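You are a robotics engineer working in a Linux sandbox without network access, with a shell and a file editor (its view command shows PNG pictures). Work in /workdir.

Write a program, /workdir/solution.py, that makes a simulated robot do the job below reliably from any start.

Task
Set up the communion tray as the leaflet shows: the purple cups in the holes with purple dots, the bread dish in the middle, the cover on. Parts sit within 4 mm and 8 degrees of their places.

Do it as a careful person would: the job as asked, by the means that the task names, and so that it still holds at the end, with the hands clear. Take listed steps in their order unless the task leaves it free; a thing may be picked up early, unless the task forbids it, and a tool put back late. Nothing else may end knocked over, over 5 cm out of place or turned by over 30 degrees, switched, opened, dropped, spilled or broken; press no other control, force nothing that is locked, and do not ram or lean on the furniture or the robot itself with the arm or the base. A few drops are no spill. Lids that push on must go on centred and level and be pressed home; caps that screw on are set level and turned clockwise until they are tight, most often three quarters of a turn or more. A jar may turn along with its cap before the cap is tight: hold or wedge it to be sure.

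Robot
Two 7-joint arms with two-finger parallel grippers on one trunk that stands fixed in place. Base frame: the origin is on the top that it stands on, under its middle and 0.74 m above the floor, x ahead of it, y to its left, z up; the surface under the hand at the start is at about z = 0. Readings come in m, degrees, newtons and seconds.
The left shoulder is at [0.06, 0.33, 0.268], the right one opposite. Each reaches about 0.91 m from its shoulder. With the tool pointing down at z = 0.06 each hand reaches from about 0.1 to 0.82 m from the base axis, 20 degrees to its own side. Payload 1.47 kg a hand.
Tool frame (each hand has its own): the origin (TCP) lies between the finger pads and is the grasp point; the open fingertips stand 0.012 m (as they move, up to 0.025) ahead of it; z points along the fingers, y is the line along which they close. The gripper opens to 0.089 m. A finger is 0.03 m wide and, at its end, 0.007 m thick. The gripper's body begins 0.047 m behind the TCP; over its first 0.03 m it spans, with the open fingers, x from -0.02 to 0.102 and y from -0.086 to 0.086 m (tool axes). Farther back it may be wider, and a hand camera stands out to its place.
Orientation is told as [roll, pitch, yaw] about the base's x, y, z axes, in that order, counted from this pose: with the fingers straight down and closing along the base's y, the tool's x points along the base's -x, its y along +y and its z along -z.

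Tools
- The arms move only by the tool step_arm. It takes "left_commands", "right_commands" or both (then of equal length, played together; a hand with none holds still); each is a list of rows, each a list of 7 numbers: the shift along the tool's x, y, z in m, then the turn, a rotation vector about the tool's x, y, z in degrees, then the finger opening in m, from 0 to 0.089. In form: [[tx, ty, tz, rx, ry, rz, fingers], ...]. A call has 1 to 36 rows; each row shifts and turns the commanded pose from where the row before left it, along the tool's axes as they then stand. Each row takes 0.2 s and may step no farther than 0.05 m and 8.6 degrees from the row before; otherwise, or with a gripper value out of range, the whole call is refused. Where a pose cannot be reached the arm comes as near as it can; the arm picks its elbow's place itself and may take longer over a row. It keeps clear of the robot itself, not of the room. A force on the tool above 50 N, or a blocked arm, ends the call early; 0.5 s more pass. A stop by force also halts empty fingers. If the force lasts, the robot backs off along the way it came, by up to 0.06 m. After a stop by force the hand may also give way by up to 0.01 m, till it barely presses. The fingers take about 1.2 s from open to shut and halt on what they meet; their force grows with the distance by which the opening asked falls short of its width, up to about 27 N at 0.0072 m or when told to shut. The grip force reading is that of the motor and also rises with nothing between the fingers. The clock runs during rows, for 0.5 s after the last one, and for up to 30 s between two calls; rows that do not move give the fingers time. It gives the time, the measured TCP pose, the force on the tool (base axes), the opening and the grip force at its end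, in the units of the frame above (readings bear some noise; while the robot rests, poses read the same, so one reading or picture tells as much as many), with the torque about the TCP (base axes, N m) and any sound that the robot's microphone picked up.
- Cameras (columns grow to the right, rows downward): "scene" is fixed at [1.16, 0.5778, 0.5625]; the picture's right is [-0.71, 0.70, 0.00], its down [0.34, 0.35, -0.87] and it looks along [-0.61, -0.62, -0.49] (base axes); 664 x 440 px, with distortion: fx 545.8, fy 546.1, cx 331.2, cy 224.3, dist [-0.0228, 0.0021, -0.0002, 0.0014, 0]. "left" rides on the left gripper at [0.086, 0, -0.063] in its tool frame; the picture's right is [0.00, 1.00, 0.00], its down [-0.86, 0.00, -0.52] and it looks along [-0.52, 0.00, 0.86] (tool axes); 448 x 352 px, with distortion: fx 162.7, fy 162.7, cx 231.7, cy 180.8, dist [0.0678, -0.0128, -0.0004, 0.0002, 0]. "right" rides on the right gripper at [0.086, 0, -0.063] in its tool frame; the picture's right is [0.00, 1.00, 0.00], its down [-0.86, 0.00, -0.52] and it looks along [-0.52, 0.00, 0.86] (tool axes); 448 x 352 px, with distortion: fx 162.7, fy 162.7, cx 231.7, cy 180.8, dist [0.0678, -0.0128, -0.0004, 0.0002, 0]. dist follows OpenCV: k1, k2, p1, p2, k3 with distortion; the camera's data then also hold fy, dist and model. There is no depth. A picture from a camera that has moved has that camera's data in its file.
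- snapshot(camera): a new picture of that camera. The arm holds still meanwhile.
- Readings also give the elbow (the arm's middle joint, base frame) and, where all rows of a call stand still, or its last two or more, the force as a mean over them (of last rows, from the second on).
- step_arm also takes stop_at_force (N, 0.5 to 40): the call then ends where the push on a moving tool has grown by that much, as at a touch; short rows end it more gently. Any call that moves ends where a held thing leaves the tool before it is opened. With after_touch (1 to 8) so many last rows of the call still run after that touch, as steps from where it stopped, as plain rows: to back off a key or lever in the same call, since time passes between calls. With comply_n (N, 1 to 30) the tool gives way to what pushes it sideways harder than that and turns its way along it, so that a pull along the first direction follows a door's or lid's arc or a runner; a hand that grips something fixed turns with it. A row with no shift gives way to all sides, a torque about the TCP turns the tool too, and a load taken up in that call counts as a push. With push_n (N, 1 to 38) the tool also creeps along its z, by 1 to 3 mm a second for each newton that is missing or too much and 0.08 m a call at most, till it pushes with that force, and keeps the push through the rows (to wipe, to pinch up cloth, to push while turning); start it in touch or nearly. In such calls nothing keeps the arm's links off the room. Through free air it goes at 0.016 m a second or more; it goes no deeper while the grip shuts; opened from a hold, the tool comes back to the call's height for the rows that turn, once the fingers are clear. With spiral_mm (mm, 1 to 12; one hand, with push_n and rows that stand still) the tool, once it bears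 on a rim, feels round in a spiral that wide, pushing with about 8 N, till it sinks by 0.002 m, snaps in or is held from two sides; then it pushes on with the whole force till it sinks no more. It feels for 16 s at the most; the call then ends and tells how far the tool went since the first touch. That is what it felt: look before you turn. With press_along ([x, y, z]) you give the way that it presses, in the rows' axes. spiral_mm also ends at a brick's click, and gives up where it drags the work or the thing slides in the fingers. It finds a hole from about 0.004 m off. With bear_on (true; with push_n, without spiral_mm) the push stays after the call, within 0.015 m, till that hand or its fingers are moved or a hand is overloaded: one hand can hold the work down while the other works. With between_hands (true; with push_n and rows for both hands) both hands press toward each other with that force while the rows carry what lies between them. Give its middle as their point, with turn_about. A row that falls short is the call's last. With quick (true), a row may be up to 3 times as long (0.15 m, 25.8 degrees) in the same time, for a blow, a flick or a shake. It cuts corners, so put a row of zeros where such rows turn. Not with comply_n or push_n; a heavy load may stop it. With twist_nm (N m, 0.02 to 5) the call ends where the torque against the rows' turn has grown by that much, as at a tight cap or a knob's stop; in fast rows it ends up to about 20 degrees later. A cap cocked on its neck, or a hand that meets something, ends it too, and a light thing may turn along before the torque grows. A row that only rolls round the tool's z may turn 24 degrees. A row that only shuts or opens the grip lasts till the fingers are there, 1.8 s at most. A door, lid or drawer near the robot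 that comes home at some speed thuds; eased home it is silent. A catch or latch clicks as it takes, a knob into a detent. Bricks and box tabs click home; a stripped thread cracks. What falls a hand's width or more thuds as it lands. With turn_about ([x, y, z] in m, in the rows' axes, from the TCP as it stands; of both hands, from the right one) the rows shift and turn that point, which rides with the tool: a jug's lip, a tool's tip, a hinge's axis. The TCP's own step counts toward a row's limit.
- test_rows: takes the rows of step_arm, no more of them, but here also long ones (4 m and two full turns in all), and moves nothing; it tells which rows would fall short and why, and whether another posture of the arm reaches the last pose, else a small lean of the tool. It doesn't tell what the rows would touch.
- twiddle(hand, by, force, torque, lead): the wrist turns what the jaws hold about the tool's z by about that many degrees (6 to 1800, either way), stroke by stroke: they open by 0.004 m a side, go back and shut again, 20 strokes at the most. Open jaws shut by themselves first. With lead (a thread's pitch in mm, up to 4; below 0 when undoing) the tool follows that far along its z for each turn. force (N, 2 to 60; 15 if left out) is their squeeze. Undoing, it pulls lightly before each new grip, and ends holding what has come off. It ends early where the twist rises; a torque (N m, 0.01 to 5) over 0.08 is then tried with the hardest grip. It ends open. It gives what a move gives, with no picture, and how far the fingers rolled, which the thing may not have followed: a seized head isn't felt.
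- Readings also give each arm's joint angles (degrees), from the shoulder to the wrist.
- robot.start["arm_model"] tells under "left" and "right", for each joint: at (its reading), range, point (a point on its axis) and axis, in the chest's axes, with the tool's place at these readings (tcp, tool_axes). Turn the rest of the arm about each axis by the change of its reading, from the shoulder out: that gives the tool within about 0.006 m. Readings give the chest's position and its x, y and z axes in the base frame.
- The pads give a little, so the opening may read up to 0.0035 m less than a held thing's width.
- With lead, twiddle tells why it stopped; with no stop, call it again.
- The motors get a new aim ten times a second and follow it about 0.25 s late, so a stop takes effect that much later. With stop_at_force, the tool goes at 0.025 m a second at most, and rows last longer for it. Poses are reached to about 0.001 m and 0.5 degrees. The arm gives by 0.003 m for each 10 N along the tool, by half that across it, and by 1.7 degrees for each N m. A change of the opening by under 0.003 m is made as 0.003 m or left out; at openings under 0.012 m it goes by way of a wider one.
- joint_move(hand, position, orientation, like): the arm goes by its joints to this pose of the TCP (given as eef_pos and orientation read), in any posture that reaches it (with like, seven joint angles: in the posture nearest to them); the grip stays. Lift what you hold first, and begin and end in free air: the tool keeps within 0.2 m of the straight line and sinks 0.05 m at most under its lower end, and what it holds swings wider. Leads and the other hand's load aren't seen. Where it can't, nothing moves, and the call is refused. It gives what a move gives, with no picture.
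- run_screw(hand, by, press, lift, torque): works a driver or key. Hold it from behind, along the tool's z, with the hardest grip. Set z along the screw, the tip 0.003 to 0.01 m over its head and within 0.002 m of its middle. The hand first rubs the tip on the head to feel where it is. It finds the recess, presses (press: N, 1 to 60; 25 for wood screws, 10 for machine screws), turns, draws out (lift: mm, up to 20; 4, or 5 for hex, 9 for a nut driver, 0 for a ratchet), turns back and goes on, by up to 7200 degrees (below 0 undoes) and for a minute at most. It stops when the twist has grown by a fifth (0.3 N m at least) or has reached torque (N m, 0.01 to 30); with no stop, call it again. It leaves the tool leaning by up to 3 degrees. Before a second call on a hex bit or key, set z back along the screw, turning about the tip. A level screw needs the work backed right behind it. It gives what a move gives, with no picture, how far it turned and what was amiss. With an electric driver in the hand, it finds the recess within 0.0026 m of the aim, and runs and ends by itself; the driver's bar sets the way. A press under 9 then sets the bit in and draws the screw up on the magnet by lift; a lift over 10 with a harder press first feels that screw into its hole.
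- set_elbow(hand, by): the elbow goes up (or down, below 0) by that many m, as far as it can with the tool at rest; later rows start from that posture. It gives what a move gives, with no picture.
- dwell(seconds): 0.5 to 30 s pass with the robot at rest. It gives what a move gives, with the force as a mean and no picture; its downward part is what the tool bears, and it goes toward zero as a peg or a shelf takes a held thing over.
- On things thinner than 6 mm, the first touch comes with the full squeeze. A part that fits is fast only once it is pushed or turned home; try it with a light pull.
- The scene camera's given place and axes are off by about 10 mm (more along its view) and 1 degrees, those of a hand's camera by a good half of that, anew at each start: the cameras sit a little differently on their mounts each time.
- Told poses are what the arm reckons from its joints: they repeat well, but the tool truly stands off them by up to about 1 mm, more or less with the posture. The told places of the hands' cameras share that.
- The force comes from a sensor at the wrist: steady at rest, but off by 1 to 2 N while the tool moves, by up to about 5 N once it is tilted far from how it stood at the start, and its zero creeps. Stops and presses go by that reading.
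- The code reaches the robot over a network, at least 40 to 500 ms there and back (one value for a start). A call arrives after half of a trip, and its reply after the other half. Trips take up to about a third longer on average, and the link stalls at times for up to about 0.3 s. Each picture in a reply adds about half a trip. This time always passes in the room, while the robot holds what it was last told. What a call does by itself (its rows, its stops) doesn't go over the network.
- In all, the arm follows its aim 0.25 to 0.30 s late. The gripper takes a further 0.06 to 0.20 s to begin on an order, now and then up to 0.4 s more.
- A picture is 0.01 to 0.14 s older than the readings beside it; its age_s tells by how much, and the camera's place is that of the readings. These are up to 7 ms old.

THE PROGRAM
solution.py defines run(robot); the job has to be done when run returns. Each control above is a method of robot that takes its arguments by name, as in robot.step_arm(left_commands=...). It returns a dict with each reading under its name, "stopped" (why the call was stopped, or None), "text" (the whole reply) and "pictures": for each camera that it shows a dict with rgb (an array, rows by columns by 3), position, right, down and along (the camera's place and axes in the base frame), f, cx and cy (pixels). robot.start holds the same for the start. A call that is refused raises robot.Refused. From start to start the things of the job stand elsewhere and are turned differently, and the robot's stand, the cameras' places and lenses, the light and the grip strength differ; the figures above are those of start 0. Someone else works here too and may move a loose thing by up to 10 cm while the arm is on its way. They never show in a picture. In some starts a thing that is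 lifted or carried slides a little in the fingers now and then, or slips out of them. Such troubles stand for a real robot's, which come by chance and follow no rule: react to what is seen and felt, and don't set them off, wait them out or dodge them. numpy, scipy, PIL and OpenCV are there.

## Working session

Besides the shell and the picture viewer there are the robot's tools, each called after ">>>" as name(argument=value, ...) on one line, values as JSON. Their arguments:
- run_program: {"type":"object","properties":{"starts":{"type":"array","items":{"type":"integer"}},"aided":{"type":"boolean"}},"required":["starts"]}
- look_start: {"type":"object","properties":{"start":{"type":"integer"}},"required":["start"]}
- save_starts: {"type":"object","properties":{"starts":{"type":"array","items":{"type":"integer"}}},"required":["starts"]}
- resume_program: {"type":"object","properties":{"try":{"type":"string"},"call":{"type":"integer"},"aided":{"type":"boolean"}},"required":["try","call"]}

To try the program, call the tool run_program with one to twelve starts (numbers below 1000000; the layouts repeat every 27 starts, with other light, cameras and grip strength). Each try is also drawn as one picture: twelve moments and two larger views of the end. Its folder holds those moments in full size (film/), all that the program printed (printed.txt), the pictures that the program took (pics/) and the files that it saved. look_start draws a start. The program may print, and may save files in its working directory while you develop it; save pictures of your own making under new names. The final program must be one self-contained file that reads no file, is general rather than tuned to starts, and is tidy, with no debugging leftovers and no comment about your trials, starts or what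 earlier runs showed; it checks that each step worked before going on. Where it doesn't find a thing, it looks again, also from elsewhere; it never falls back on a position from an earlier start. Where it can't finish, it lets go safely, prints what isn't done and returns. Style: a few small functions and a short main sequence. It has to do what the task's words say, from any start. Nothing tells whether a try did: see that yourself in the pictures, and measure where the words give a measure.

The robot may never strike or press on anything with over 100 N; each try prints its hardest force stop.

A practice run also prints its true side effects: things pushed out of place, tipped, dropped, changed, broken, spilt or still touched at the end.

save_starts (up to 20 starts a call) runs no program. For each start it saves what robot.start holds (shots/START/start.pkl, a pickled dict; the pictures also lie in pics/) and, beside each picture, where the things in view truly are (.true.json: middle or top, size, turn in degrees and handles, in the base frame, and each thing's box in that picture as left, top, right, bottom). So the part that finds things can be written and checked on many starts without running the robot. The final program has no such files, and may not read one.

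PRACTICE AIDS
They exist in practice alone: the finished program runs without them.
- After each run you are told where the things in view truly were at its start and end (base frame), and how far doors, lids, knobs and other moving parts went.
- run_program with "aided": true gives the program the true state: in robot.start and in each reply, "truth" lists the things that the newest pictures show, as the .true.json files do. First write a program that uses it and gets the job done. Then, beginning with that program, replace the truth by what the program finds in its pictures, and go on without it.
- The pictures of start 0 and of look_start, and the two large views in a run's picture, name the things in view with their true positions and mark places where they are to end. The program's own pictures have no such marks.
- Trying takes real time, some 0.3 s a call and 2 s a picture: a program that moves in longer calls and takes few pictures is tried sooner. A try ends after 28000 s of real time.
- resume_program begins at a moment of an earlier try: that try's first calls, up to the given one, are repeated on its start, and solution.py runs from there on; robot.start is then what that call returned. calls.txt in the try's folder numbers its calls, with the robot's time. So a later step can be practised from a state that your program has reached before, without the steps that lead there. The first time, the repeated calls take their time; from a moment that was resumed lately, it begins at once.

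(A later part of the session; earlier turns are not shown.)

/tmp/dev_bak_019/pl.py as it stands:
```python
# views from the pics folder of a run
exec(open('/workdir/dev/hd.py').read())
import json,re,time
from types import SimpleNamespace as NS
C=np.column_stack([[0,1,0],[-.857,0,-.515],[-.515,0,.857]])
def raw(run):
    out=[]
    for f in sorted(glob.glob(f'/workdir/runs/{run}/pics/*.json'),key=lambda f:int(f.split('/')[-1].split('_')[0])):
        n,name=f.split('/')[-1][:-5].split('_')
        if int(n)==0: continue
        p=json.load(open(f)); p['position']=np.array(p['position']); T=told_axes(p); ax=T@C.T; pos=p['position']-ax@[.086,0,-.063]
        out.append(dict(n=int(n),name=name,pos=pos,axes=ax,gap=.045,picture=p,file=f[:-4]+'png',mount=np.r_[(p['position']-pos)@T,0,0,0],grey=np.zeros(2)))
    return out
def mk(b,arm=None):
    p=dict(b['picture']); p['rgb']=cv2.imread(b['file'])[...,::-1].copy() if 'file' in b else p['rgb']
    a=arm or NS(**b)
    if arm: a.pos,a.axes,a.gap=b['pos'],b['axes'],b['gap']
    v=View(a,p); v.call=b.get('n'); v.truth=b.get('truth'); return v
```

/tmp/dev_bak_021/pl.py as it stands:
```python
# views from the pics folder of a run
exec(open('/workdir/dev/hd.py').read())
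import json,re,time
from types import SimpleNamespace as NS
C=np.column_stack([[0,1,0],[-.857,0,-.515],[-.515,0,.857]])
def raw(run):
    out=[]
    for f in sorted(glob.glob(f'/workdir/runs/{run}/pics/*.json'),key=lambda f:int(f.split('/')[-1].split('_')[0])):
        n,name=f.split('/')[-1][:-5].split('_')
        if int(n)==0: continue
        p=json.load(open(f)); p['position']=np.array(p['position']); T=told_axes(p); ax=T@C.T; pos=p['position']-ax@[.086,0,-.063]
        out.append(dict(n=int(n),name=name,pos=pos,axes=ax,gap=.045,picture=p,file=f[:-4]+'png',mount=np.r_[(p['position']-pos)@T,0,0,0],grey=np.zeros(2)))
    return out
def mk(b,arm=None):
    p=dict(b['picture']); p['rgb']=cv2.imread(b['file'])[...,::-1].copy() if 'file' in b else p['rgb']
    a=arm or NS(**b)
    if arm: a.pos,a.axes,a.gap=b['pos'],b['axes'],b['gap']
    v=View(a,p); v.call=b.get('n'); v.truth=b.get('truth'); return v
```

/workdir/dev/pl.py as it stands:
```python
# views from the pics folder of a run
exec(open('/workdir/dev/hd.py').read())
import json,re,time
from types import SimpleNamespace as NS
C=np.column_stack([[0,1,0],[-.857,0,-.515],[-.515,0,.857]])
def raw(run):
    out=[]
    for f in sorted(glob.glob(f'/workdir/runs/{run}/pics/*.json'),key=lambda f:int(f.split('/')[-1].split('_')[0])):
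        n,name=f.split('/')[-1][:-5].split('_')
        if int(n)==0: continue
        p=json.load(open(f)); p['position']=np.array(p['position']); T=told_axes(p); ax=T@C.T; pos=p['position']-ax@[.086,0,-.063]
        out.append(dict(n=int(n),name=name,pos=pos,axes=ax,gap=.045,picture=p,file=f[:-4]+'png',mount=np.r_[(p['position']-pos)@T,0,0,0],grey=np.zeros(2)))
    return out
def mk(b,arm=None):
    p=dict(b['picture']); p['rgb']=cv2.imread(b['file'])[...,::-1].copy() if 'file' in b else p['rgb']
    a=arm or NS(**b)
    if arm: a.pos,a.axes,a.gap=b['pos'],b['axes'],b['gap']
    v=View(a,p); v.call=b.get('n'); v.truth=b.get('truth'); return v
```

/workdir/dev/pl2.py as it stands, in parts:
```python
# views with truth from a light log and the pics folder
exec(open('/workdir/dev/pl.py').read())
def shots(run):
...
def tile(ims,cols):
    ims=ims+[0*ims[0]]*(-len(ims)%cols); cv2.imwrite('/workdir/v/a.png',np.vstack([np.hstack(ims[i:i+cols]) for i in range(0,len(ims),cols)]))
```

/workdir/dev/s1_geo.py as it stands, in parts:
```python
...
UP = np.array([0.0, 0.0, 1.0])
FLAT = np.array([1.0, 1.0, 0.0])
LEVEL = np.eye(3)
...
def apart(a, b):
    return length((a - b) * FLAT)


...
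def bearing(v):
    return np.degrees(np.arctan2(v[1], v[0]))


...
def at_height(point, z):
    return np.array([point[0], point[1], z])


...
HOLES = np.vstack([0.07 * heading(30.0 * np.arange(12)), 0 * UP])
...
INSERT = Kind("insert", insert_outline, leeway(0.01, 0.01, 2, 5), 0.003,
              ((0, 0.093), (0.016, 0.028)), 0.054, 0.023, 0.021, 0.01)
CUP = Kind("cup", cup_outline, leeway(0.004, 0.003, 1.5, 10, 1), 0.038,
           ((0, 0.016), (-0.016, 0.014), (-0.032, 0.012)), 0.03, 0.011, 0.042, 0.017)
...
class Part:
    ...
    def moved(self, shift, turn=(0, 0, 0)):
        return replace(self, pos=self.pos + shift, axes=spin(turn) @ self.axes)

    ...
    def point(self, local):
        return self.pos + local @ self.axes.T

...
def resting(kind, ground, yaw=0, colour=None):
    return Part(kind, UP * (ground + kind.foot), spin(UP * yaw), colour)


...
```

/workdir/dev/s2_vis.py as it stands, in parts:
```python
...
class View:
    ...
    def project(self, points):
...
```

>>> run_program(starts=[20,21,22,23,24,25,26])

```text
start 20: the program ran to its end; ended at 598 s after 439 calls; force stops 0; side effects: none; picture: runs/023_start20/film.png
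truly, at the start (base frame, m): communion tray middle [0.491, -0.028, 0.014], turned 96.0 degrees; cup insert middle [0.458, -0.316, 0.015], turned 87.0 degrees; communion cup middle [0.647, -0.467, 0.019], turned 56.0 degrees; communion cup middle [0.665, -0.198, 0.025], turned 90.0 degrees; communion cup middle [0.524, -0.452, 0.019], turned 127.0 degrees; communion cup middle [0.597, -0.396, 0.025], turned 37.0 degrees; communion cup middle [0.601, -0.198, 0.025], turned 90.0 degrees; communion cup middle [0.591, -0.271, 0.025], turned -145.0 degrees; communion cup middle [0.621, 0.338, 0.025], turned 82.0 degrees; communion cup middle [0.645, 0.148, 0.025], turned 88.0 degrees; communion cup middle [0.67, 0.309, 0.025], turned 107.0 degrees; communion cup middle [0.582, 0.15, 0.025], turned 88.0 degrees; communion cup middle [0.584, 0.217, 0.025], turned 88.0 degrees; communion cup middle [0.586, 0.283, 0.025], turned 88.0 degrees; bread dish middle [0.668, -0.32, 0.022], turned 149.0 degrees; tray cover middle [0.446, 0.255, 0.058], turned 88.0 degrees
truly, at the end (base frame, m): communion tray middle [0.491, -0.028, 0.014], turned 96.0 degrees; tray cover middle [0.492, -0.028, 0.073], turned -90.0 degrees; drain board middle [0.525, -0.298, 0.003], turned 90.0 degrees; drain board middle [0.509, 0.253, 0.003], turned 88.0 degrees
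The tray is set up.

start 21: the program ran to its end; ended at 561 s after 439 calls; force stops 0; side effects: none; picture: runs/023_start21/film.png
truly, at the start (base frame, m): communion tray middle [0.495, -0.025, 0.014], turned 171.0 degrees; cup insert middle [0.463, -0.298, 0.015], turned 90.0 degrees; communion cup middle [0.652, -0.322, 0.025], turned 148.0 degrees; communion cup middle [0.675, -0.24, 0.025], turned -177.0 degrees; communion cup middle [0.586, -0.466, 0.019], turned -76.0 degrees; communion cup middle [0.604, -0.38, 0.025], turned 5.0 degrees; communion cup middle [0.601, -0.198, 0.025], turned 90.0 degrees; communion cup middle [0.52, -0.429, 0.025], turned -47.0 degrees; communion cup middle [0.62, 0.345, 0.025], turned -80.0 degrees; communion cup middle [0.508, 0.157, 0.025], turned 48.0 degrees; communion cup middle [0.665, 0.205, 0.025], turned 90.0 degrees; communion cup middle [0.601, 0.138, 0.025], turned 90.0 degrees; communion cup middle [0.573, 0.212, 0.025], turned 109.0 degrees; communion cup middle [0.609, 0.296, 0.025], turned -92.0 degrees; bread dish middle [0.672, -0.43, 0.022], turned 87.0 degrees; tray cover middle [0.416, 0.303, 0.057], turned 91.0 degrees
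truly, at the end (base frame, m): communion tray middle [0.495, -0.025, 0.014], turned 171.0 degrees; tray cover middle [0.495, -0.026, 0.073], turned -90.0 degrees; drain board middle [0.525, -0.298, 0.003], turned 90.0 degrees; drain board middle [0.525, 0.238, 0.003], turned 90.0 degrees
The tray is set up.

start 22: the program ran to its end; ended at 600 s after 478 calls; force stops 0; side effects: none; picture: runs/023_start22/film.png
truly, at the start (base frame, m): communion tray middle [0.531, -0.017, 0.014], turned 91.0 degrees; cup insert middle [0.462, -0.319, 0.015], turned 92.0 degrees; communion cup middle [0.685, -0.287, 0.025], turned -99.0 degrees; communion cup middle [0.683, -0.219, 0.025], turned 70.0 degrees; communion cup middle [0.57, -0.475, 0.013], turned 48.0 degrees; communion cup middle [0.601, -0.347, 0.025], turned 92.0 degrees; communion cup middle [0.597, -0.214, 0.025], turned 92.0 degrees; communion cup middle [0.599, -0.281, 0.025], turned 92.0 degrees; communion cup middle [0.651, 0.299, 0.025], turned 95.0 degrees; communion cup middle [0.684, 0.161, 0.025], turned 102.0 degrees; communion cup middle [0.657, 0.233, 0.025], turned 95.0 degrees; communion cup middle [0.649, 0.351, 0.025], turned 46.0 degrees; communion cup middle [0.593, 0.227, 0.025], turned 95.0 degrees; communion cup middle [0.587, 0.293, 0.025], turned 95.0 degrees; bread dish middle [0.631, -0.459, 0.02], turned -167.0 degrees; tray cover middle [0.452, 0.247, 0.058], turned 95.0 degrees
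truly, at the end (base frame, m): communion tray middle [0.531, -0.017, 0.014], turned 91.0 degrees; tray cover middle [0.531, -0.017, 0.073], turned 90.0 degrees; drain board middle [0.524, -0.317, 0.003], turned 92.0 degrees; drain board middle [0.515, 0.253, 0.003], turned 95.0 degrees
The tray is set up.

start 23: the program ran to its end; ended at 670 s after 493 calls; force stops 0; side effects: none; picture: runs/023_start23/film.png
truly, at the start (base frame, m): communion tray middle [0.456, -0.024, 0.014], turned 86.0 degrees; cup insert middle [0.423, -0.359, 0.015], turned 86.0 degrees; communion cup middle [0.66, -0.259, 0.025], turned 89.0 degrees; communion cup middle [0.496, -0.224, 0.025], turned -75.0 degrees; communion cup middle [0.659, -0.325, 0.025], turned 89.0 degrees; communion cup middle [0.595, -0.324, 0.025], turned 89.0 degrees; communion cup middle [0.597, -0.191, 0.025], turned 89.0 degrees; communion cup middle [0.596, -0.258, 0.025], turned 89.0 degrees; communion cup middle [0.662, 0.224, 0.025], turned -140.0 degrees; communion cup middle [0.658, 0.157, 0.025], turned 58.0 degrees; communion cup middle [0.66, 0.361, 0.025], turned 138.0 degrees; communion cup middle [0.588, 0.144, 0.025], turned 84.0 degrees; communion cup middle [0.596, 0.211, 0.025], turned 84.0 degrees; communion cup middle [0.61, 0.302, 0.025], turned -4.0 degrees; bread dish middle [0.621, -0.423, 0.022], turned -124.0 degrees; tray cover middle [0.461, 0.259, 0.058], turned 84.0 degrees
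truly, at the end (base frame, m): communion tray middle [0.456, -0.024, 0.014], turned 86.0 degrees; tray cover middle [0.456, -0.025, 0.073], turned -90.0 degrees; drain board middle [0.519, -0.289, 0.003], turned 89.0 degrees; drain board middle [0.524, 0.252, 0.003], turned 84.0 degrees
Not as planned: the cup is not where it was.
The tray is set up.

start 24: the program ran to its end; ended at 710 s after 509 calls; force stops 0; side effects: none; picture: runs/023_start24/film.png
truly, at the start (base frame, m): communion tray middle [0.491, -0.038, 0.014], turned 174.0 degrees; cup insert middle [0.441, -0.306, 0.015], turned 87.0 degrees; communion cup middle [0.705, -0.28, 0.013], turned 90.0 degrees; communion cup middle [0.471, -0.481, 0.013], turned 167.0 degrees; communion cup middle [0.574, -0.205, 0.025], turned 84.0 degrees; communion cup middle [0.577, -0.345, 0.025], turned 87.0 degrees; communion cup middle [0.651, -0.406, 0.025], turned -148.0 degrees; communion cup middle [0.575, -0.292, 0.025], turned -123.0 degrees; communion cup middle [0.588, 0.355, 0.025], turned 79.0 degrees; communion cup middle [0.667, 0.152, 0.025], turned 93.0 degrees; communion cup middle [0.679, 0.355, 0.025], turned 175.0 degrees; communion cup middle [0.516, 0.36, 0.025], turned 27.0 degrees; communion cup middle [0.599, 0.216, 0.025], turned 93.0 degrees; communion cup middle [0.596, 0.281, 0.025], turned 93.0 degrees; bread dish middle [0.587, -0.462, 0.02], turned 125.0 degrees; tray cover middle [0.446, 0.204, 0.058], turned -174.0 degrees
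truly, at the end (base frame, m): communion tray middle [0.491, -0.038, 0.014], turned 174.0 degrees; tray cover middle [0.492, -0.039, 0.073], turned 90.0 degrees; drain board middle [0.503, -0.309, 0.003], turned 87.0 degrees; drain board middle [0.522, 0.244, 0.003], turned 93.0 degrees
The tray is set up.

start 25: the program ran to its end; ended at 798 s after 524 calls; force stops 0; side effects: none; picture: runs/023_start25/film.png
truly, at the start (base frame, m): communion tray middle [0.513, -0.019, 0.014], turned 84.0 degrees; cup insert middle [0.422, -0.355, 0.015], turned -87.0 degrees; communion cup middle [0.716, -0.402, 0.013], turned -78.0 degrees; communion cup middle [0.658, -0.199, 0.025], turned 89.0 degrees; communion cup middle [0.708, -0.361, 0.013], turned -114.0 degrees; communion cup middle [0.591, -0.331, 0.025], turned 89.0 degrees; communion cup middle [0.594, -0.198, 0.025], turned 89.0 degrees; communion cup middle [0.585, -0.248, 0.025], turned 77.0 degrees; communion cup middle [0.576, 0.151, 0.025], turned 112.0 degrees; communion cup middle [0.644, 0.165, 0.025], turned 179.0 degrees; communion cup middle [0.659, 0.22, 0.025], turned 172.0 degrees; communion cup middle [0.599, 0.368, 0.025], turned -27.0 degrees; communion cup middle [0.577, 0.207, 0.025], turned 90.0 degrees; communion cup middle [0.577, 0.273, 0.025], turned 90.0 degrees; bread dish middle [0.593, -0.446, 0.02], turned 42.0 degrees; tray cover middle [0.438, 0.241, 0.058], turned 90.0 degrees
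truly, at the end (base frame, m): communion tray middle [0.513, -0.019, 0.014], turned 84.0 degrees; tray cover middle [0.514, -0.018, 0.073], turned 90.0 degrees; drain board middle [0.516, -0.296, 0.003], turned 89.0 degrees; drain board middle [0.501, 0.241, 0.003], turned 90.0 degrees; brown carton left bottom flap middle [0.45, -0.51, -0.187], turned to 0.0 degrees (shut 90.0, open 0.0)
truly, parts that move: brown carton left bottom flap turns from 90 (shut) to 0 (open) degrees: 0 at the start, 0 to 0 on the way, 0 at the end
The tray is set up.

start 26: the program ran to its end; ended at 981 s after 626 calls; force stops 0; side effects: none; picture: runs/023_start26/film.png
truly, at the start (base frame, m): communion tray middle [0.446, -0.035, 0.014], turned 3.0 degrees; cup insert middle [0.43, -0.4, 0.015], turned -93.0 degrees; communion cup middle [0.653, -0.26, 0.025], turned 92.0 degrees; communion cup middle [0.651, -0.193, 0.025], turned 92.0 degrees; communion cup middle [0.703, -0.32, 0.013], turned 123.0 degrees; communion cup middle [0.564, -0.281, 0.025], turned 3.0 degrees; communion cup middle [0.587, -0.195, 0.025], turned 92.0 degrees; communion cup middle [0.45, -0.249, 0.025], turned 87.0 degrees; communion cup middle [0.664, 0.351, 0.025], turned -90.0 degrees; communion cup middle [0.603, 0.375, 0.025], turned -73.0 degrees; communion cup middle [0.676, 0.162, 0.025], turned 83.0 degrees; communion cup middle [0.589, 0.149, 0.025], turned 93.0 degrees; communion cup middle [0.586, 0.216, 0.025], turned 93.0 degrees; communion cup middle [0.584, 0.318, 0.025], turned 139.0 degrees; bread dish middle [0.678, -0.44, 0.02], turned -82.0 degrees; tray cover middle [0.405, 0.328, 0.057], turned -105.0 degrees
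truly, at the end (base frame, m): communion tray middle [0.446, -0.035, 0.014], turned 3.0 degrees; tray cover middle [0.445, -0.036, 0.075], turned 91.0 degrees; drain board middle [0.514, -0.297, 0.003], turned 92.0 degrees; drain board middle [0.508, 0.246, 0.003], turned 93.0 degrees
Not as planned: the cup is not between the fingers.
Not as planned: the cup is not between the fingers.
The tray is set up.
```

```bash
cd /workdir; cat > dev/last.py <<'E'
# the last pictures of the open tray and of the covered tray, for unaided runs
exec(open('/workdir/dev/pl.py').read())
ims=[]
for run in sys.argv[1:]:
    R=raw(run); 
    # the last check of the tray: three pictures in a row with different yaws
    yaw=[bearing(-b['axes'][:,0])%360 for b in R]
    k=max(i for i in range(2,len(R)) if abs((yaw[i-1]-yaw[i-2])%360-70)<5 or abs((yaw[i-2]-yaw[i-1])%360-70)<5 if abs(abs(yaw[i]-yaw[i-1])-140)<6)
    c=np.mean([R[i]['pos']+.02*R[i]['axes'][:,0] for i in (k-2,k-1,k)],0)*FLAT+.03*UP
    row=[]
    for i in (k-2,k-1,k,len(R)-1):
        v=mk(R[i]); u=np.round(v.project(c)).astype(int)
        im=np.pad(v.picture['rgb'][...,::-1],((100,100),(100,100),(0,0)))[u[1]+5:u[1]+195,u[0]+5:u[0]+195]
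        im=cv2.resize(im,(340,340),interpolation=cv2.INTER_CUBIC).copy(); cv2.putText(im,run[4:]+' #'+str(R[i]['n']),(4,16),0,.5,(0,0,255),1); row.append(im)
    ims.append(np.hstack(row))
cv2.imwrite('/workdir/v/a.png',np.vstack(ims))
E
python3 dev/last.py 023_start20 023_start21 023_start22 023_start23; cp v/a.png v/b.png; python3 dev/last.py 023_start24 023_start25 023_start26
```

```text
(no output)
```

View /workdir/v/b.png

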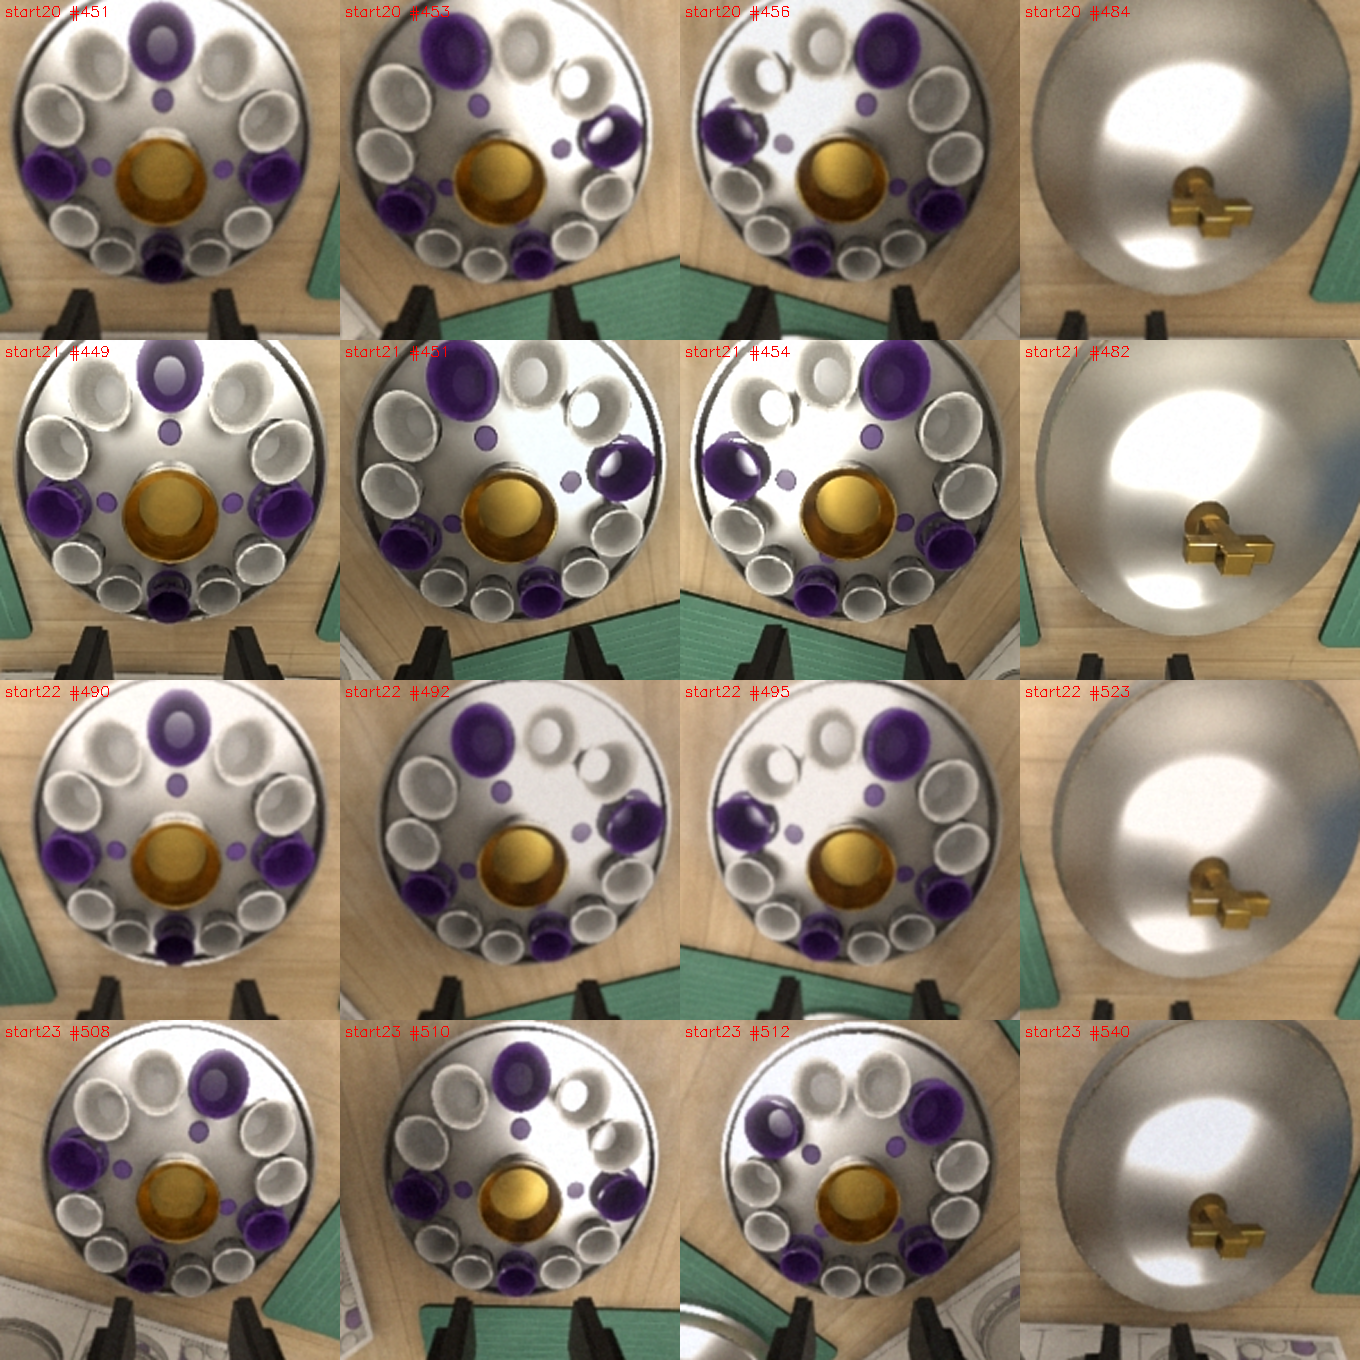

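View /workdir/v/a.png

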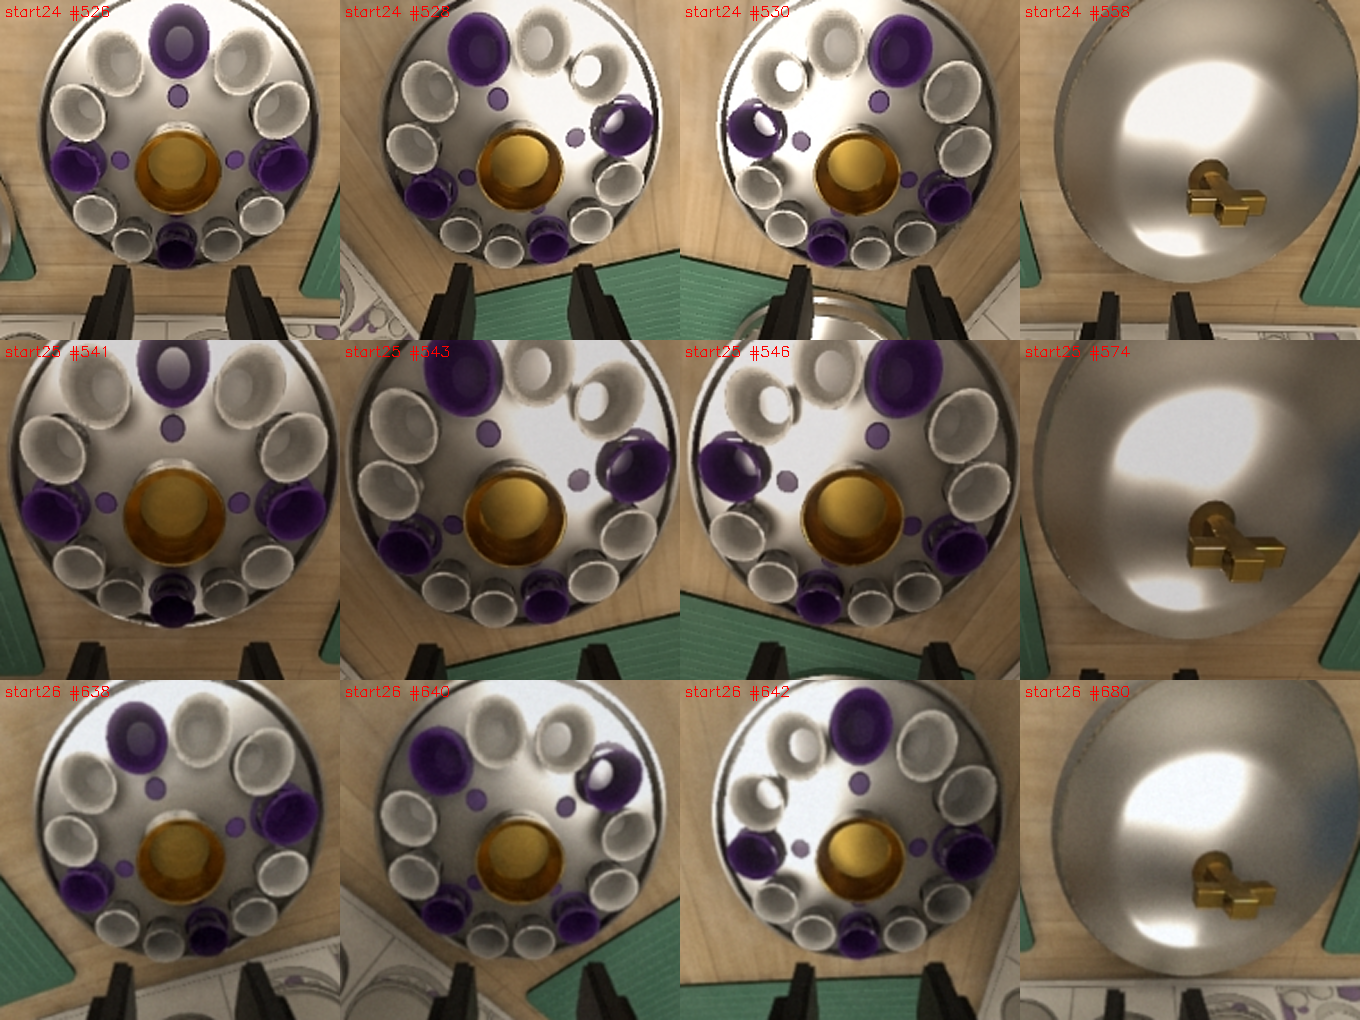

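View /workdir/runs/023_start26/film.png

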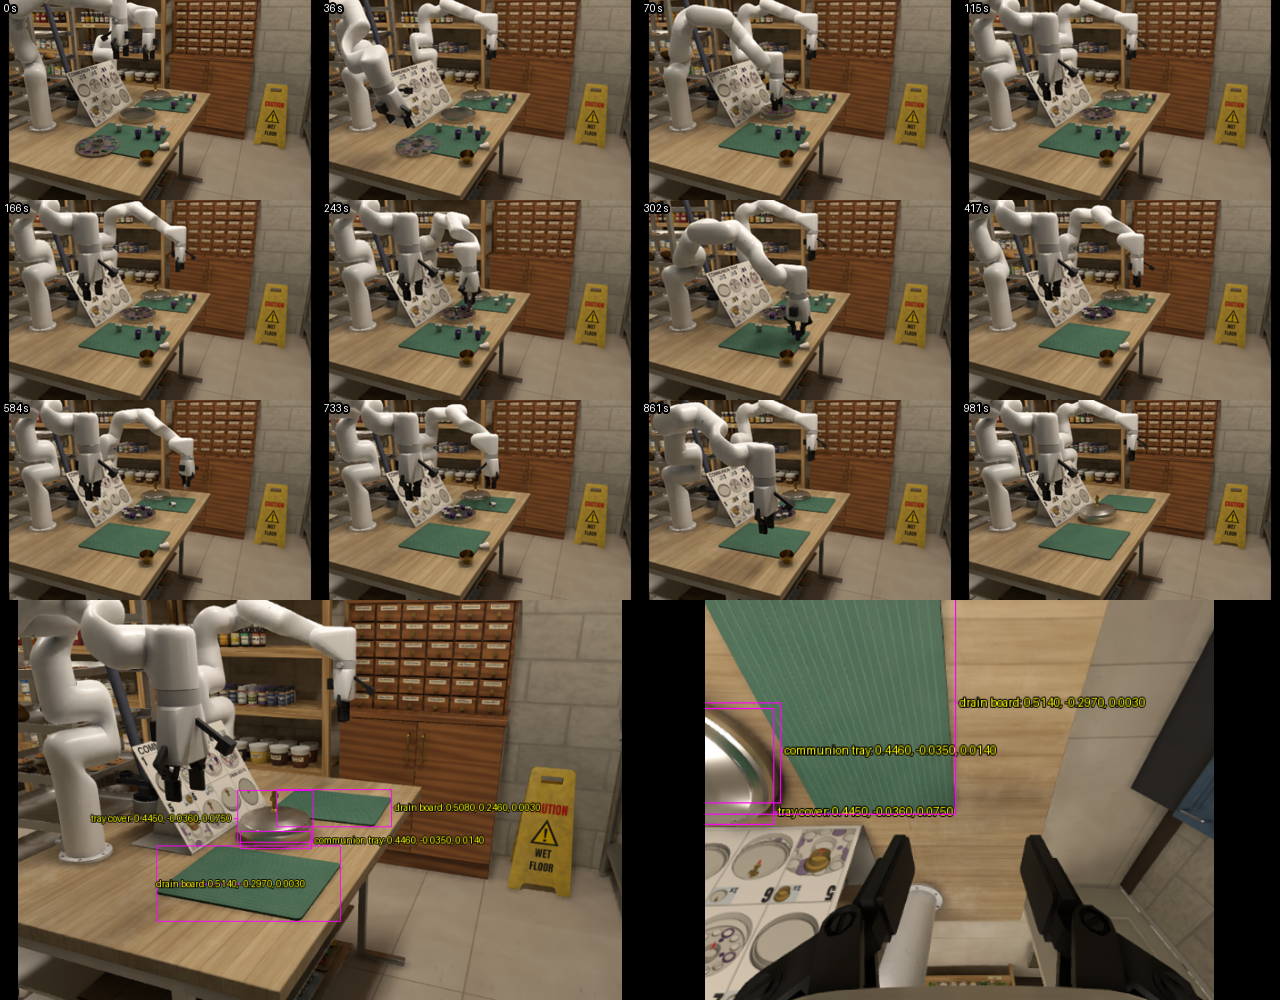

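```bash
cd /workdir; tail -42 runs/023_start26/calls.txt | cut -c1-260; cat > /tmp/e1.py <<'E'
exec(open('/workdir/dev/pl2.py').read())
R=raw('023_start26'); print([(b['n'],b['pos'].round(3).tolist()) for b in R[-12:]])
ims=[cv2.resize(cv2.imread(b['file']),None,fx=1.5,fy=1.5,interpolation=cv2.INTER_CUBIC) for b in R[-6:]]
tile(ims,2)
E
python3 /tmp/e1.py
```

```text
585 915.4 s step_arm
586 915.6 s snapshot
587 920.1 s step_arm
588 920.4 s snapshot
589 925.5 s step_arm
590 925.8 s snapshot
591 927.3 s step_arm
592 927.6 s snapshot
593 931.1 s step_arm
594 932.1 s step_arm
595 932.4 s snapshot
596 933.5 s step_arm
597 936.5 s step_arm
598 939.2 s step_arm
599 941.4 s step_arm
600 946.5 s step_arm
601 947.7 s step_arm
602 947.9 s snapshot
603 949.1 s step_arm
604 950.1 s step_arm
605 951.5 s step_arm
606 952.5 s step_arm
607 952.7 s snapshot
608 953.9 s step_arm
609 954.9 s step_arm
610 956.6 s step_arm
611 957.6 s step_arm
612 957.9 s snapshot
613 959.2 s step_arm
614 960.2 s step_arm
615 961.9 s step_arm
616 963.3 s step_arm
617 964.6 s step_arm
618 968.6 s step_arm
619 968.8 s snapshot
620 970.4 s step_arm
621 970.6 s snapshot
622 975.0 s step_arm
623 975.2 s snapshot
624 977.4 s step_arm
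625 977.6 s snapshot
626 981.4 s step_arm
[(640, [0.432, -0.051, 0.162]), (642, [0.443, -0.015, 0.162]), (644, [0.412, 0.279, 0.162]), (646, [0.413, 0.372, 0.163]), (649, [0.404, 0.328, 0.142]), (656, [0.443, -0.035, 0.14]), (661, [0.444, -0.035, 0.142]), (666, [0.444, -0.036, 0.146]), (674, [0.424, -0.085, 0.201]), (676, [0.423, 0.015, 0.201]), (678, [0.408, -0.077, 0.178]), (680, [0.409, 0.002, 0.178])]
```

View /workdir/v/a.png

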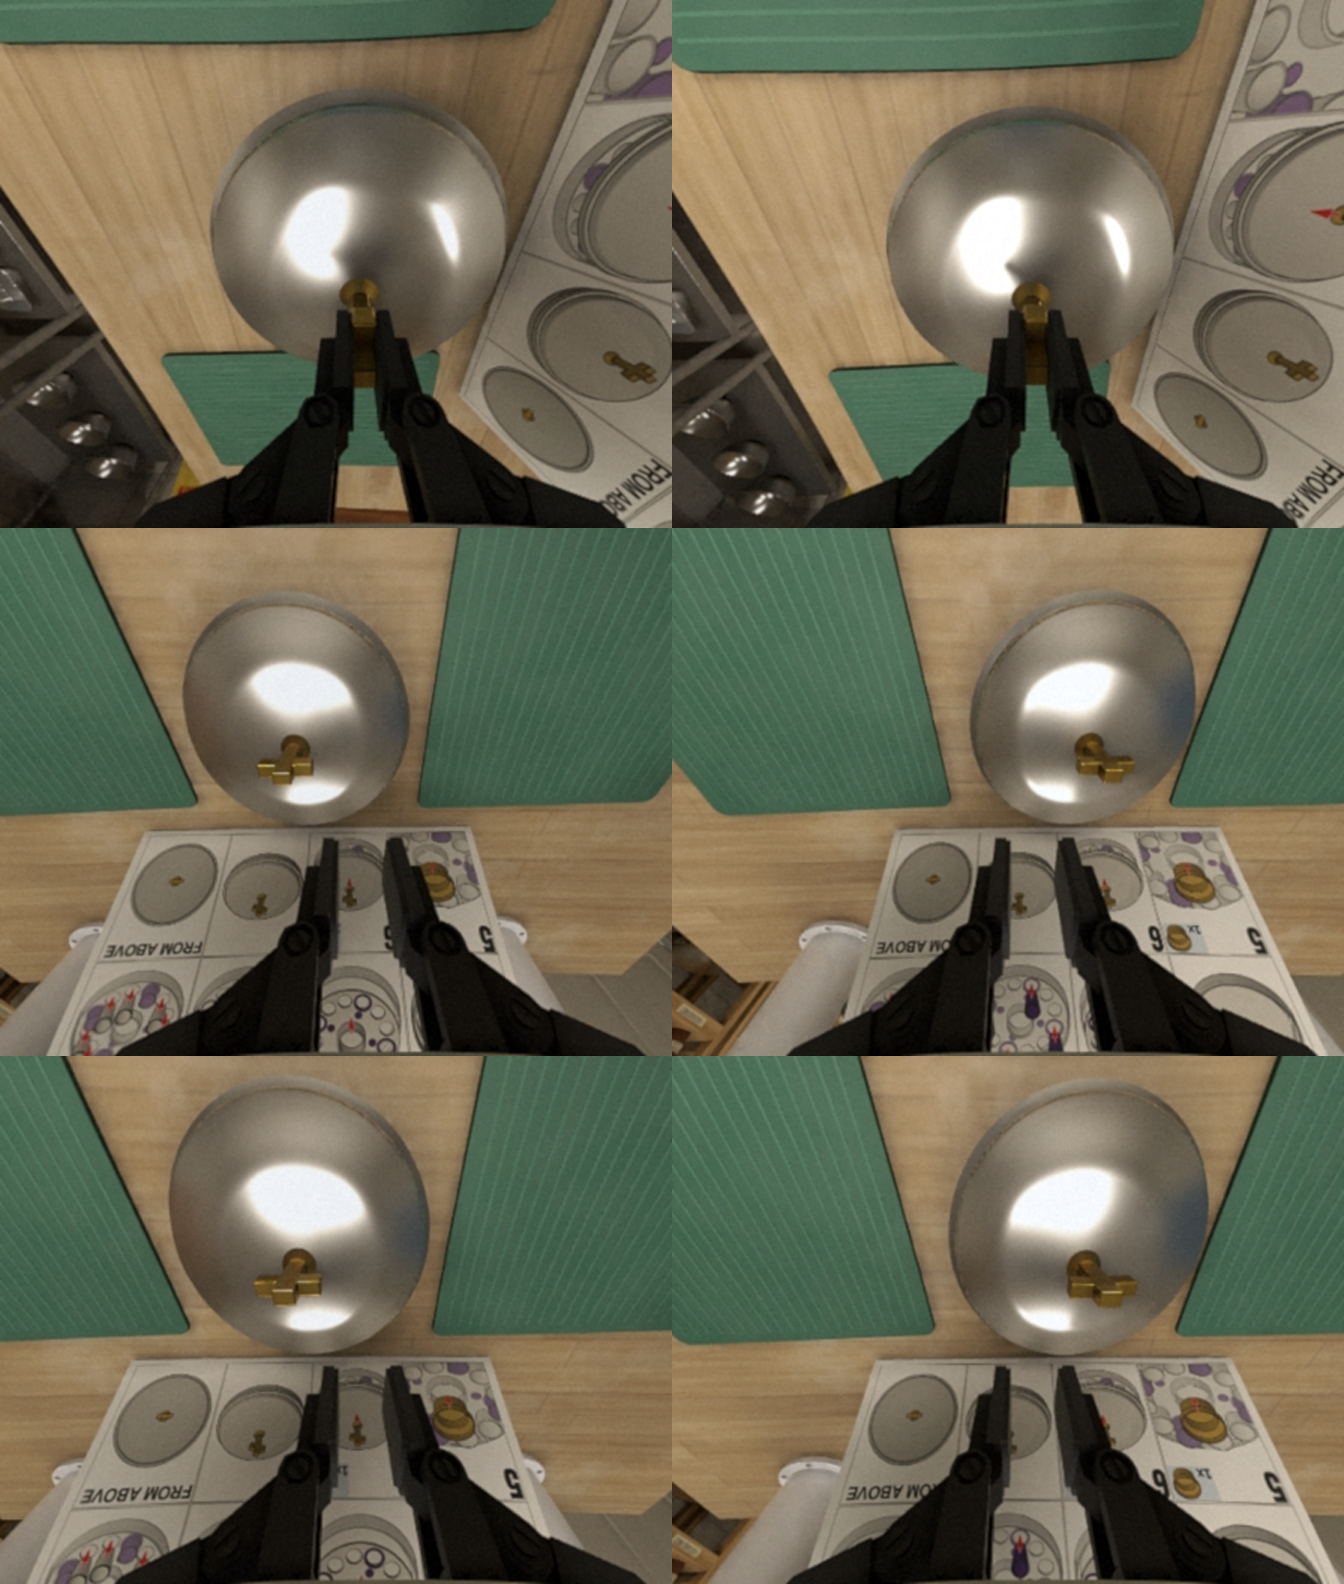

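```bash
cd /workdir; cp solution.py /tmp/final_v1.py; cp -r dev /tmp/dev_bak_023; cat > solution.py <<'E'
def run(robot):
    print({k: v for k, v in robot.start.items() if k in ('left_eef_pos', 'left_orientation', 'left_ft_force', 'left_finger_gap', 'stopped')})
    for cam in ('left', 'scene'):
        for o in robot.snapshot(camera=cam)['truth']:
            if 'board' not in o['name']: print(cam, o['name'], o['centre'], o.get('tilt'), o.get('yaw'), o.get('foot_top_z'))
E
```

```text
(no output)
```

>>> resume_program(try="023_start26", call=625, aided=true)

```text
start 26: the program ran to its end; ended at 979 s after 2 calls; force stops 0; side effects: none; picture: runs/024_start26/film.png
truly, at the start (base frame, m): communion tray middle [0.446, -0.035, 0.014], turned 3.0 degrees; cup insert middle [0.43, -0.4, 0.015], turned -93.0 degrees; communion cup middle [0.653, -0.26, 0.025], turned 92.0 degrees; communion cup middle [0.651, -0.193, 0.025], turned 92.0 degrees; communion cup middle [0.703, -0.32, 0.013], turned 123.0 degrees; communion cup middle [0.564, -0.281, 0.025], turned 3.0 degrees; communion cup middle [0.587, -0.195, 0.025], turned 92.0 degrees; communion cup middle [0.45, -0.249, 0.025], turned 87.0 degrees; communion cup middle [0.664, 0.351, 0.025], turned -90.0 degrees; communion cup middle [0.603, 0.375, 0.025], turned -73.0 degrees; communion cup middle [0.676, 0.162, 0.025], turned 83.0 degrees; communion cup middle [0.589, 0.149, 0.025], turned 93.0 degrees; communion cup middle [0.586, 0.216, 0.025], turned 93.0 degrees; communion cup middle [0.584, 0.318, 0.025], turned 139.0 degrees; bread dish middle [0.678, -0.44, 0.02], turned -82.0 degrees; tray cover middle [0.405, 0.328, 0.057], turned -105.0 degrees
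truly, at the end (base frame, m): communion tray middle [0.446, -0.035, 0.014], turned 3.0 degrees; tray cover middle [0.445, -0.036, 0.075], turned 91.0 degrees; leaflet middle [0.216, -0.03, 0.133], turned 90.0 degrees; drain board middle [0.514, -0.297, 0.003], turned 92.0 degrees; drain board middle [0.508, 0.246, 0.003], turned 93.0 degrees
{'stopped': None, 'left_eef_pos': [0.409, 0.0026, 0.1767], 'left_orientation': [-0.1, 0.0, -180.0], 'left_ft_force': [0.0, 0.3, 0.6], 'left_finger_gap': 0.0215}
left communion tray [0.446, -0.035, 0.014] 0 3.0 [0.0, 0.028]
left cup insert [0.446, -0.036, 0.027] 0 -89.0 [0.018, 0.037]
left communion cup [0.376, -0.035, 0.023] 0 96.0 [0.004, 0.042]
left communion cup [0.384, -0.071, 0.023] 0 98.0 [0.004, 0.042]
left communion cup [0.507, -0.069, 0.023] 0 163.0 [0.004, 0.042]
left communion cup [0.446, -0.105, 0.023] 0 7.0 [0.004, 0.042]
left communion cup [0.411, -0.096, 0.023] 0 83.0 [0.004, 0.042]
left communion cup [0.481, -0.096, 0.023] 0 96.0 [0.004, 0.042]
left communion cup [0.515, -0.034, 0.023] 0 -60.0 [0.004, 0.042]
left communion cup [0.383, -0.001, 0.023] 0 -142.0 [0.004, 0.042]
left communion cup [0.41, 0.026, 0.025] 24 81.0 [-0.001, 0.052]
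left communion cup [0.445, 0.035, 0.023] 0 92.0 [0.004, 0.042]
left communion cup [0.505, 0.0, 0.023] 0 97.0 [0.004, 0.042]
left communion cup [0.479, 0.026, 0.023] 0 177.0 [0.004, 0.042]
left bread dish [0.446, -0.036, 0.037] 0 -79.0 [0.021, 0.053]
left tray cover [0.445, -0.036, 0.075] 1 91.0 [0.02, 0.129]
scene communion tray [0.446, -0.035, 0.014] 0 3.0 [0.0, 0.028]
scene cup insert [0.446, -0.036, 0.027] 0 -89.0 [0.018, 0.037]
scene communion cup [0.376, -0.035, 0.023] 0 96.0 [0.004, 0.042]
scene communion cup [0.384, -0.071, 0.023] 0 98.0 [0.004, 0.042]
scene communion cup [0.507, -0.069, 0.023] 0 163.0 [0.004, 0.042]
scene communion cup [0.446, -0.105, 0.023] 0 7.0 [0.004, 0.042]
scene communion cup [0.411, -0.096, 0.023] 0 83.0 [0.004, 0.042]
scene communion cup [0.481, -0.096, 0.023] 0 96.0 [0.004, 0.042]
scene communion cup [0.515, -0.034, 0.023] 0 -60.0 [0.004, 0.042]
scene communion cup [0.383, -0.001, 0.023] 0 -142.0 [0.004, 0.042]
scene communion cup [0.445, 0.035, 0.023] 0 92.0 [0.004, 0.042]
scene communion cup [0.505, 0.0, 0.023] 0 97.0 [0.004, 0.042]
scene communion cup [0.479, 0.026, 0.023] 0 177.0 [0.004, 0.042]
scene bread dish [0.446, -0.036, 0.037] 0 -79.0 [0.021, 0.053]
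scene tray cover [0.445, -0.036, 0.075] 1 91.0 [0.02, 0.129]
scene leaflet [0.216, -0.03, 0.133] 0 90.0 [0.0, 0.265]
```

```bash
cd /workdir; cat > dev/probe.py <<'E'
import numpy as np


def run(robot):
    T = {}
    for cam in ('left', 'scene'):
        for o in robot.snapshot(camera=cam)['truth']: T[o['name'], tuple(o['centre'])] = o
    T = list(T.values()); get = lambda n: [o for o in T if n in o['name']]
    ins, tray, cups = get('insert')[0], get('n tray')[0], get('n cup'); c = np.array(ins['centre'][:2])
    H = [c + .07 * np.array([np.cos(a), np.sin(a)]) for a in np.radians(ins['yaw'] + 30 * np.arange(12))]
    off = lambda o, p: round(1000 * float(np.linalg.norm(np.subtract(o['centre'][:2], p[:2]))), 1)
    print(len(cups), 'cups off', max(min(off(o, h) for h in H) for o in cups), 'tilt', max(o['tilt'] for o in cups), 'z', max(o['centre'][2] for o in cups),
          '| dish', [(off(o, c), o['tilt'], o['centre'][2]) for o in get('dish')], '| insert', ins['yaw'], ins['tilt'], off(ins, tray['centre']),
          '| cover', [(off(o, tray['centre']), o['tilt'], o['yaw'], o['centre'][2]) for o in get('cover')])
E
cp dev/probe.py solution.py; for s in 20 21 22 23 24 25; do tail -2 runs/023_start$s/calls.txt | head -1; done
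```

```text
438 593.4 s snapshot
438 557.2 s snapshot
477 596.4 s snapshot
492 666.5 s snapshot
508 705.3 s snapshot
523 794.6 s snapshot
```

```bash
cd /workdir; cat > /tmp/h2.py <<'E'
exec(open('/workdir/dev/pl2.py').read())
R=raw('023_start26')
ins=resting(INSERT,.018,1).moved(np.array([.4455,-.0355,0]))
seat=Part(CUP,at_height(ins.point(HOLES[4]),CUP.seat),LEVEL,'white')
ims=[]
for b in R:
    if b['n']>330 and b['name']=='left' and apart(b['pos'],ins.pos)<.1:
        v=mk(b); u=np.round(v.project(seat.pos)).astype(int)
        if not (0<u[0]<448 and 0<u[1]<352): continue
        im=np.pad(v.picture['rgb'][...,::-1],((40,40),(40,40),(0,0)))[u[1]:u[1]+80,u[0]:u[0]+80]
        im=cv2.resize(im,None,fx=2.5,fy=2.5,interpolation=cv2.INTER_CUBIC).copy(); cv2.putText(im,str(b['n']),(4,16),0,.5,(0,0,255),1); ims.append(im)
tile(ims[:42],7); print(len(ims))
E
python3 /tmp/h2.py
```

```text
33
```

View /workdir/v/a.png

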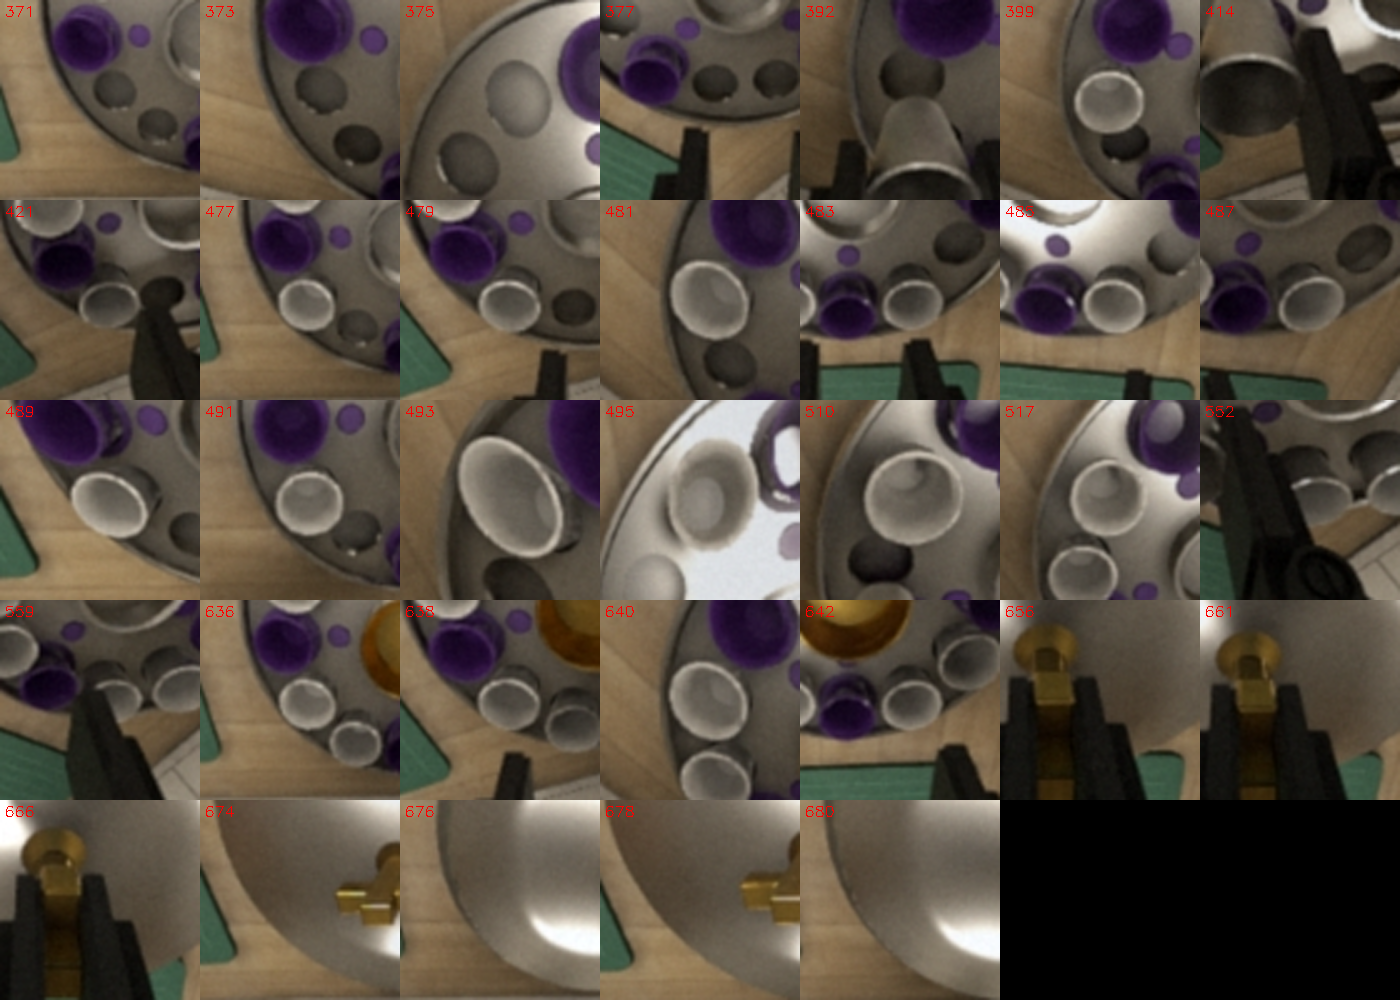

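```bash
cd /workdir; cat > dev/probe2.py <<'E'
def run(robot):
    print({k: v for k, v in robot.start.items() if k in ('left_eef_pos', 'left_orientation', 'left_ft_force', 'left_finger_gap', 'stopped')})
    T = {}
    for cam in ('left', 'scene'):
        for o in robot.snapshot(camera=cam)['truth']: T[o['name'], tuple(o['centre'])] = o
    for o in T.values():
        if 'cover' in o['name'] or 'n tray' in o['name'] or ('n cup' in o['name'] and (o['tilt'] > 1 or abs(o['centre'][0] - .41) + abs(o['centre'][1] - .026) < .02)): print(o['name'], o['centre'], o.get('tilt'), o.get('yaw'), o.get('foot_top_z'))
E
cp dev/probe2.py solution.py
```

```text
(no output)
```

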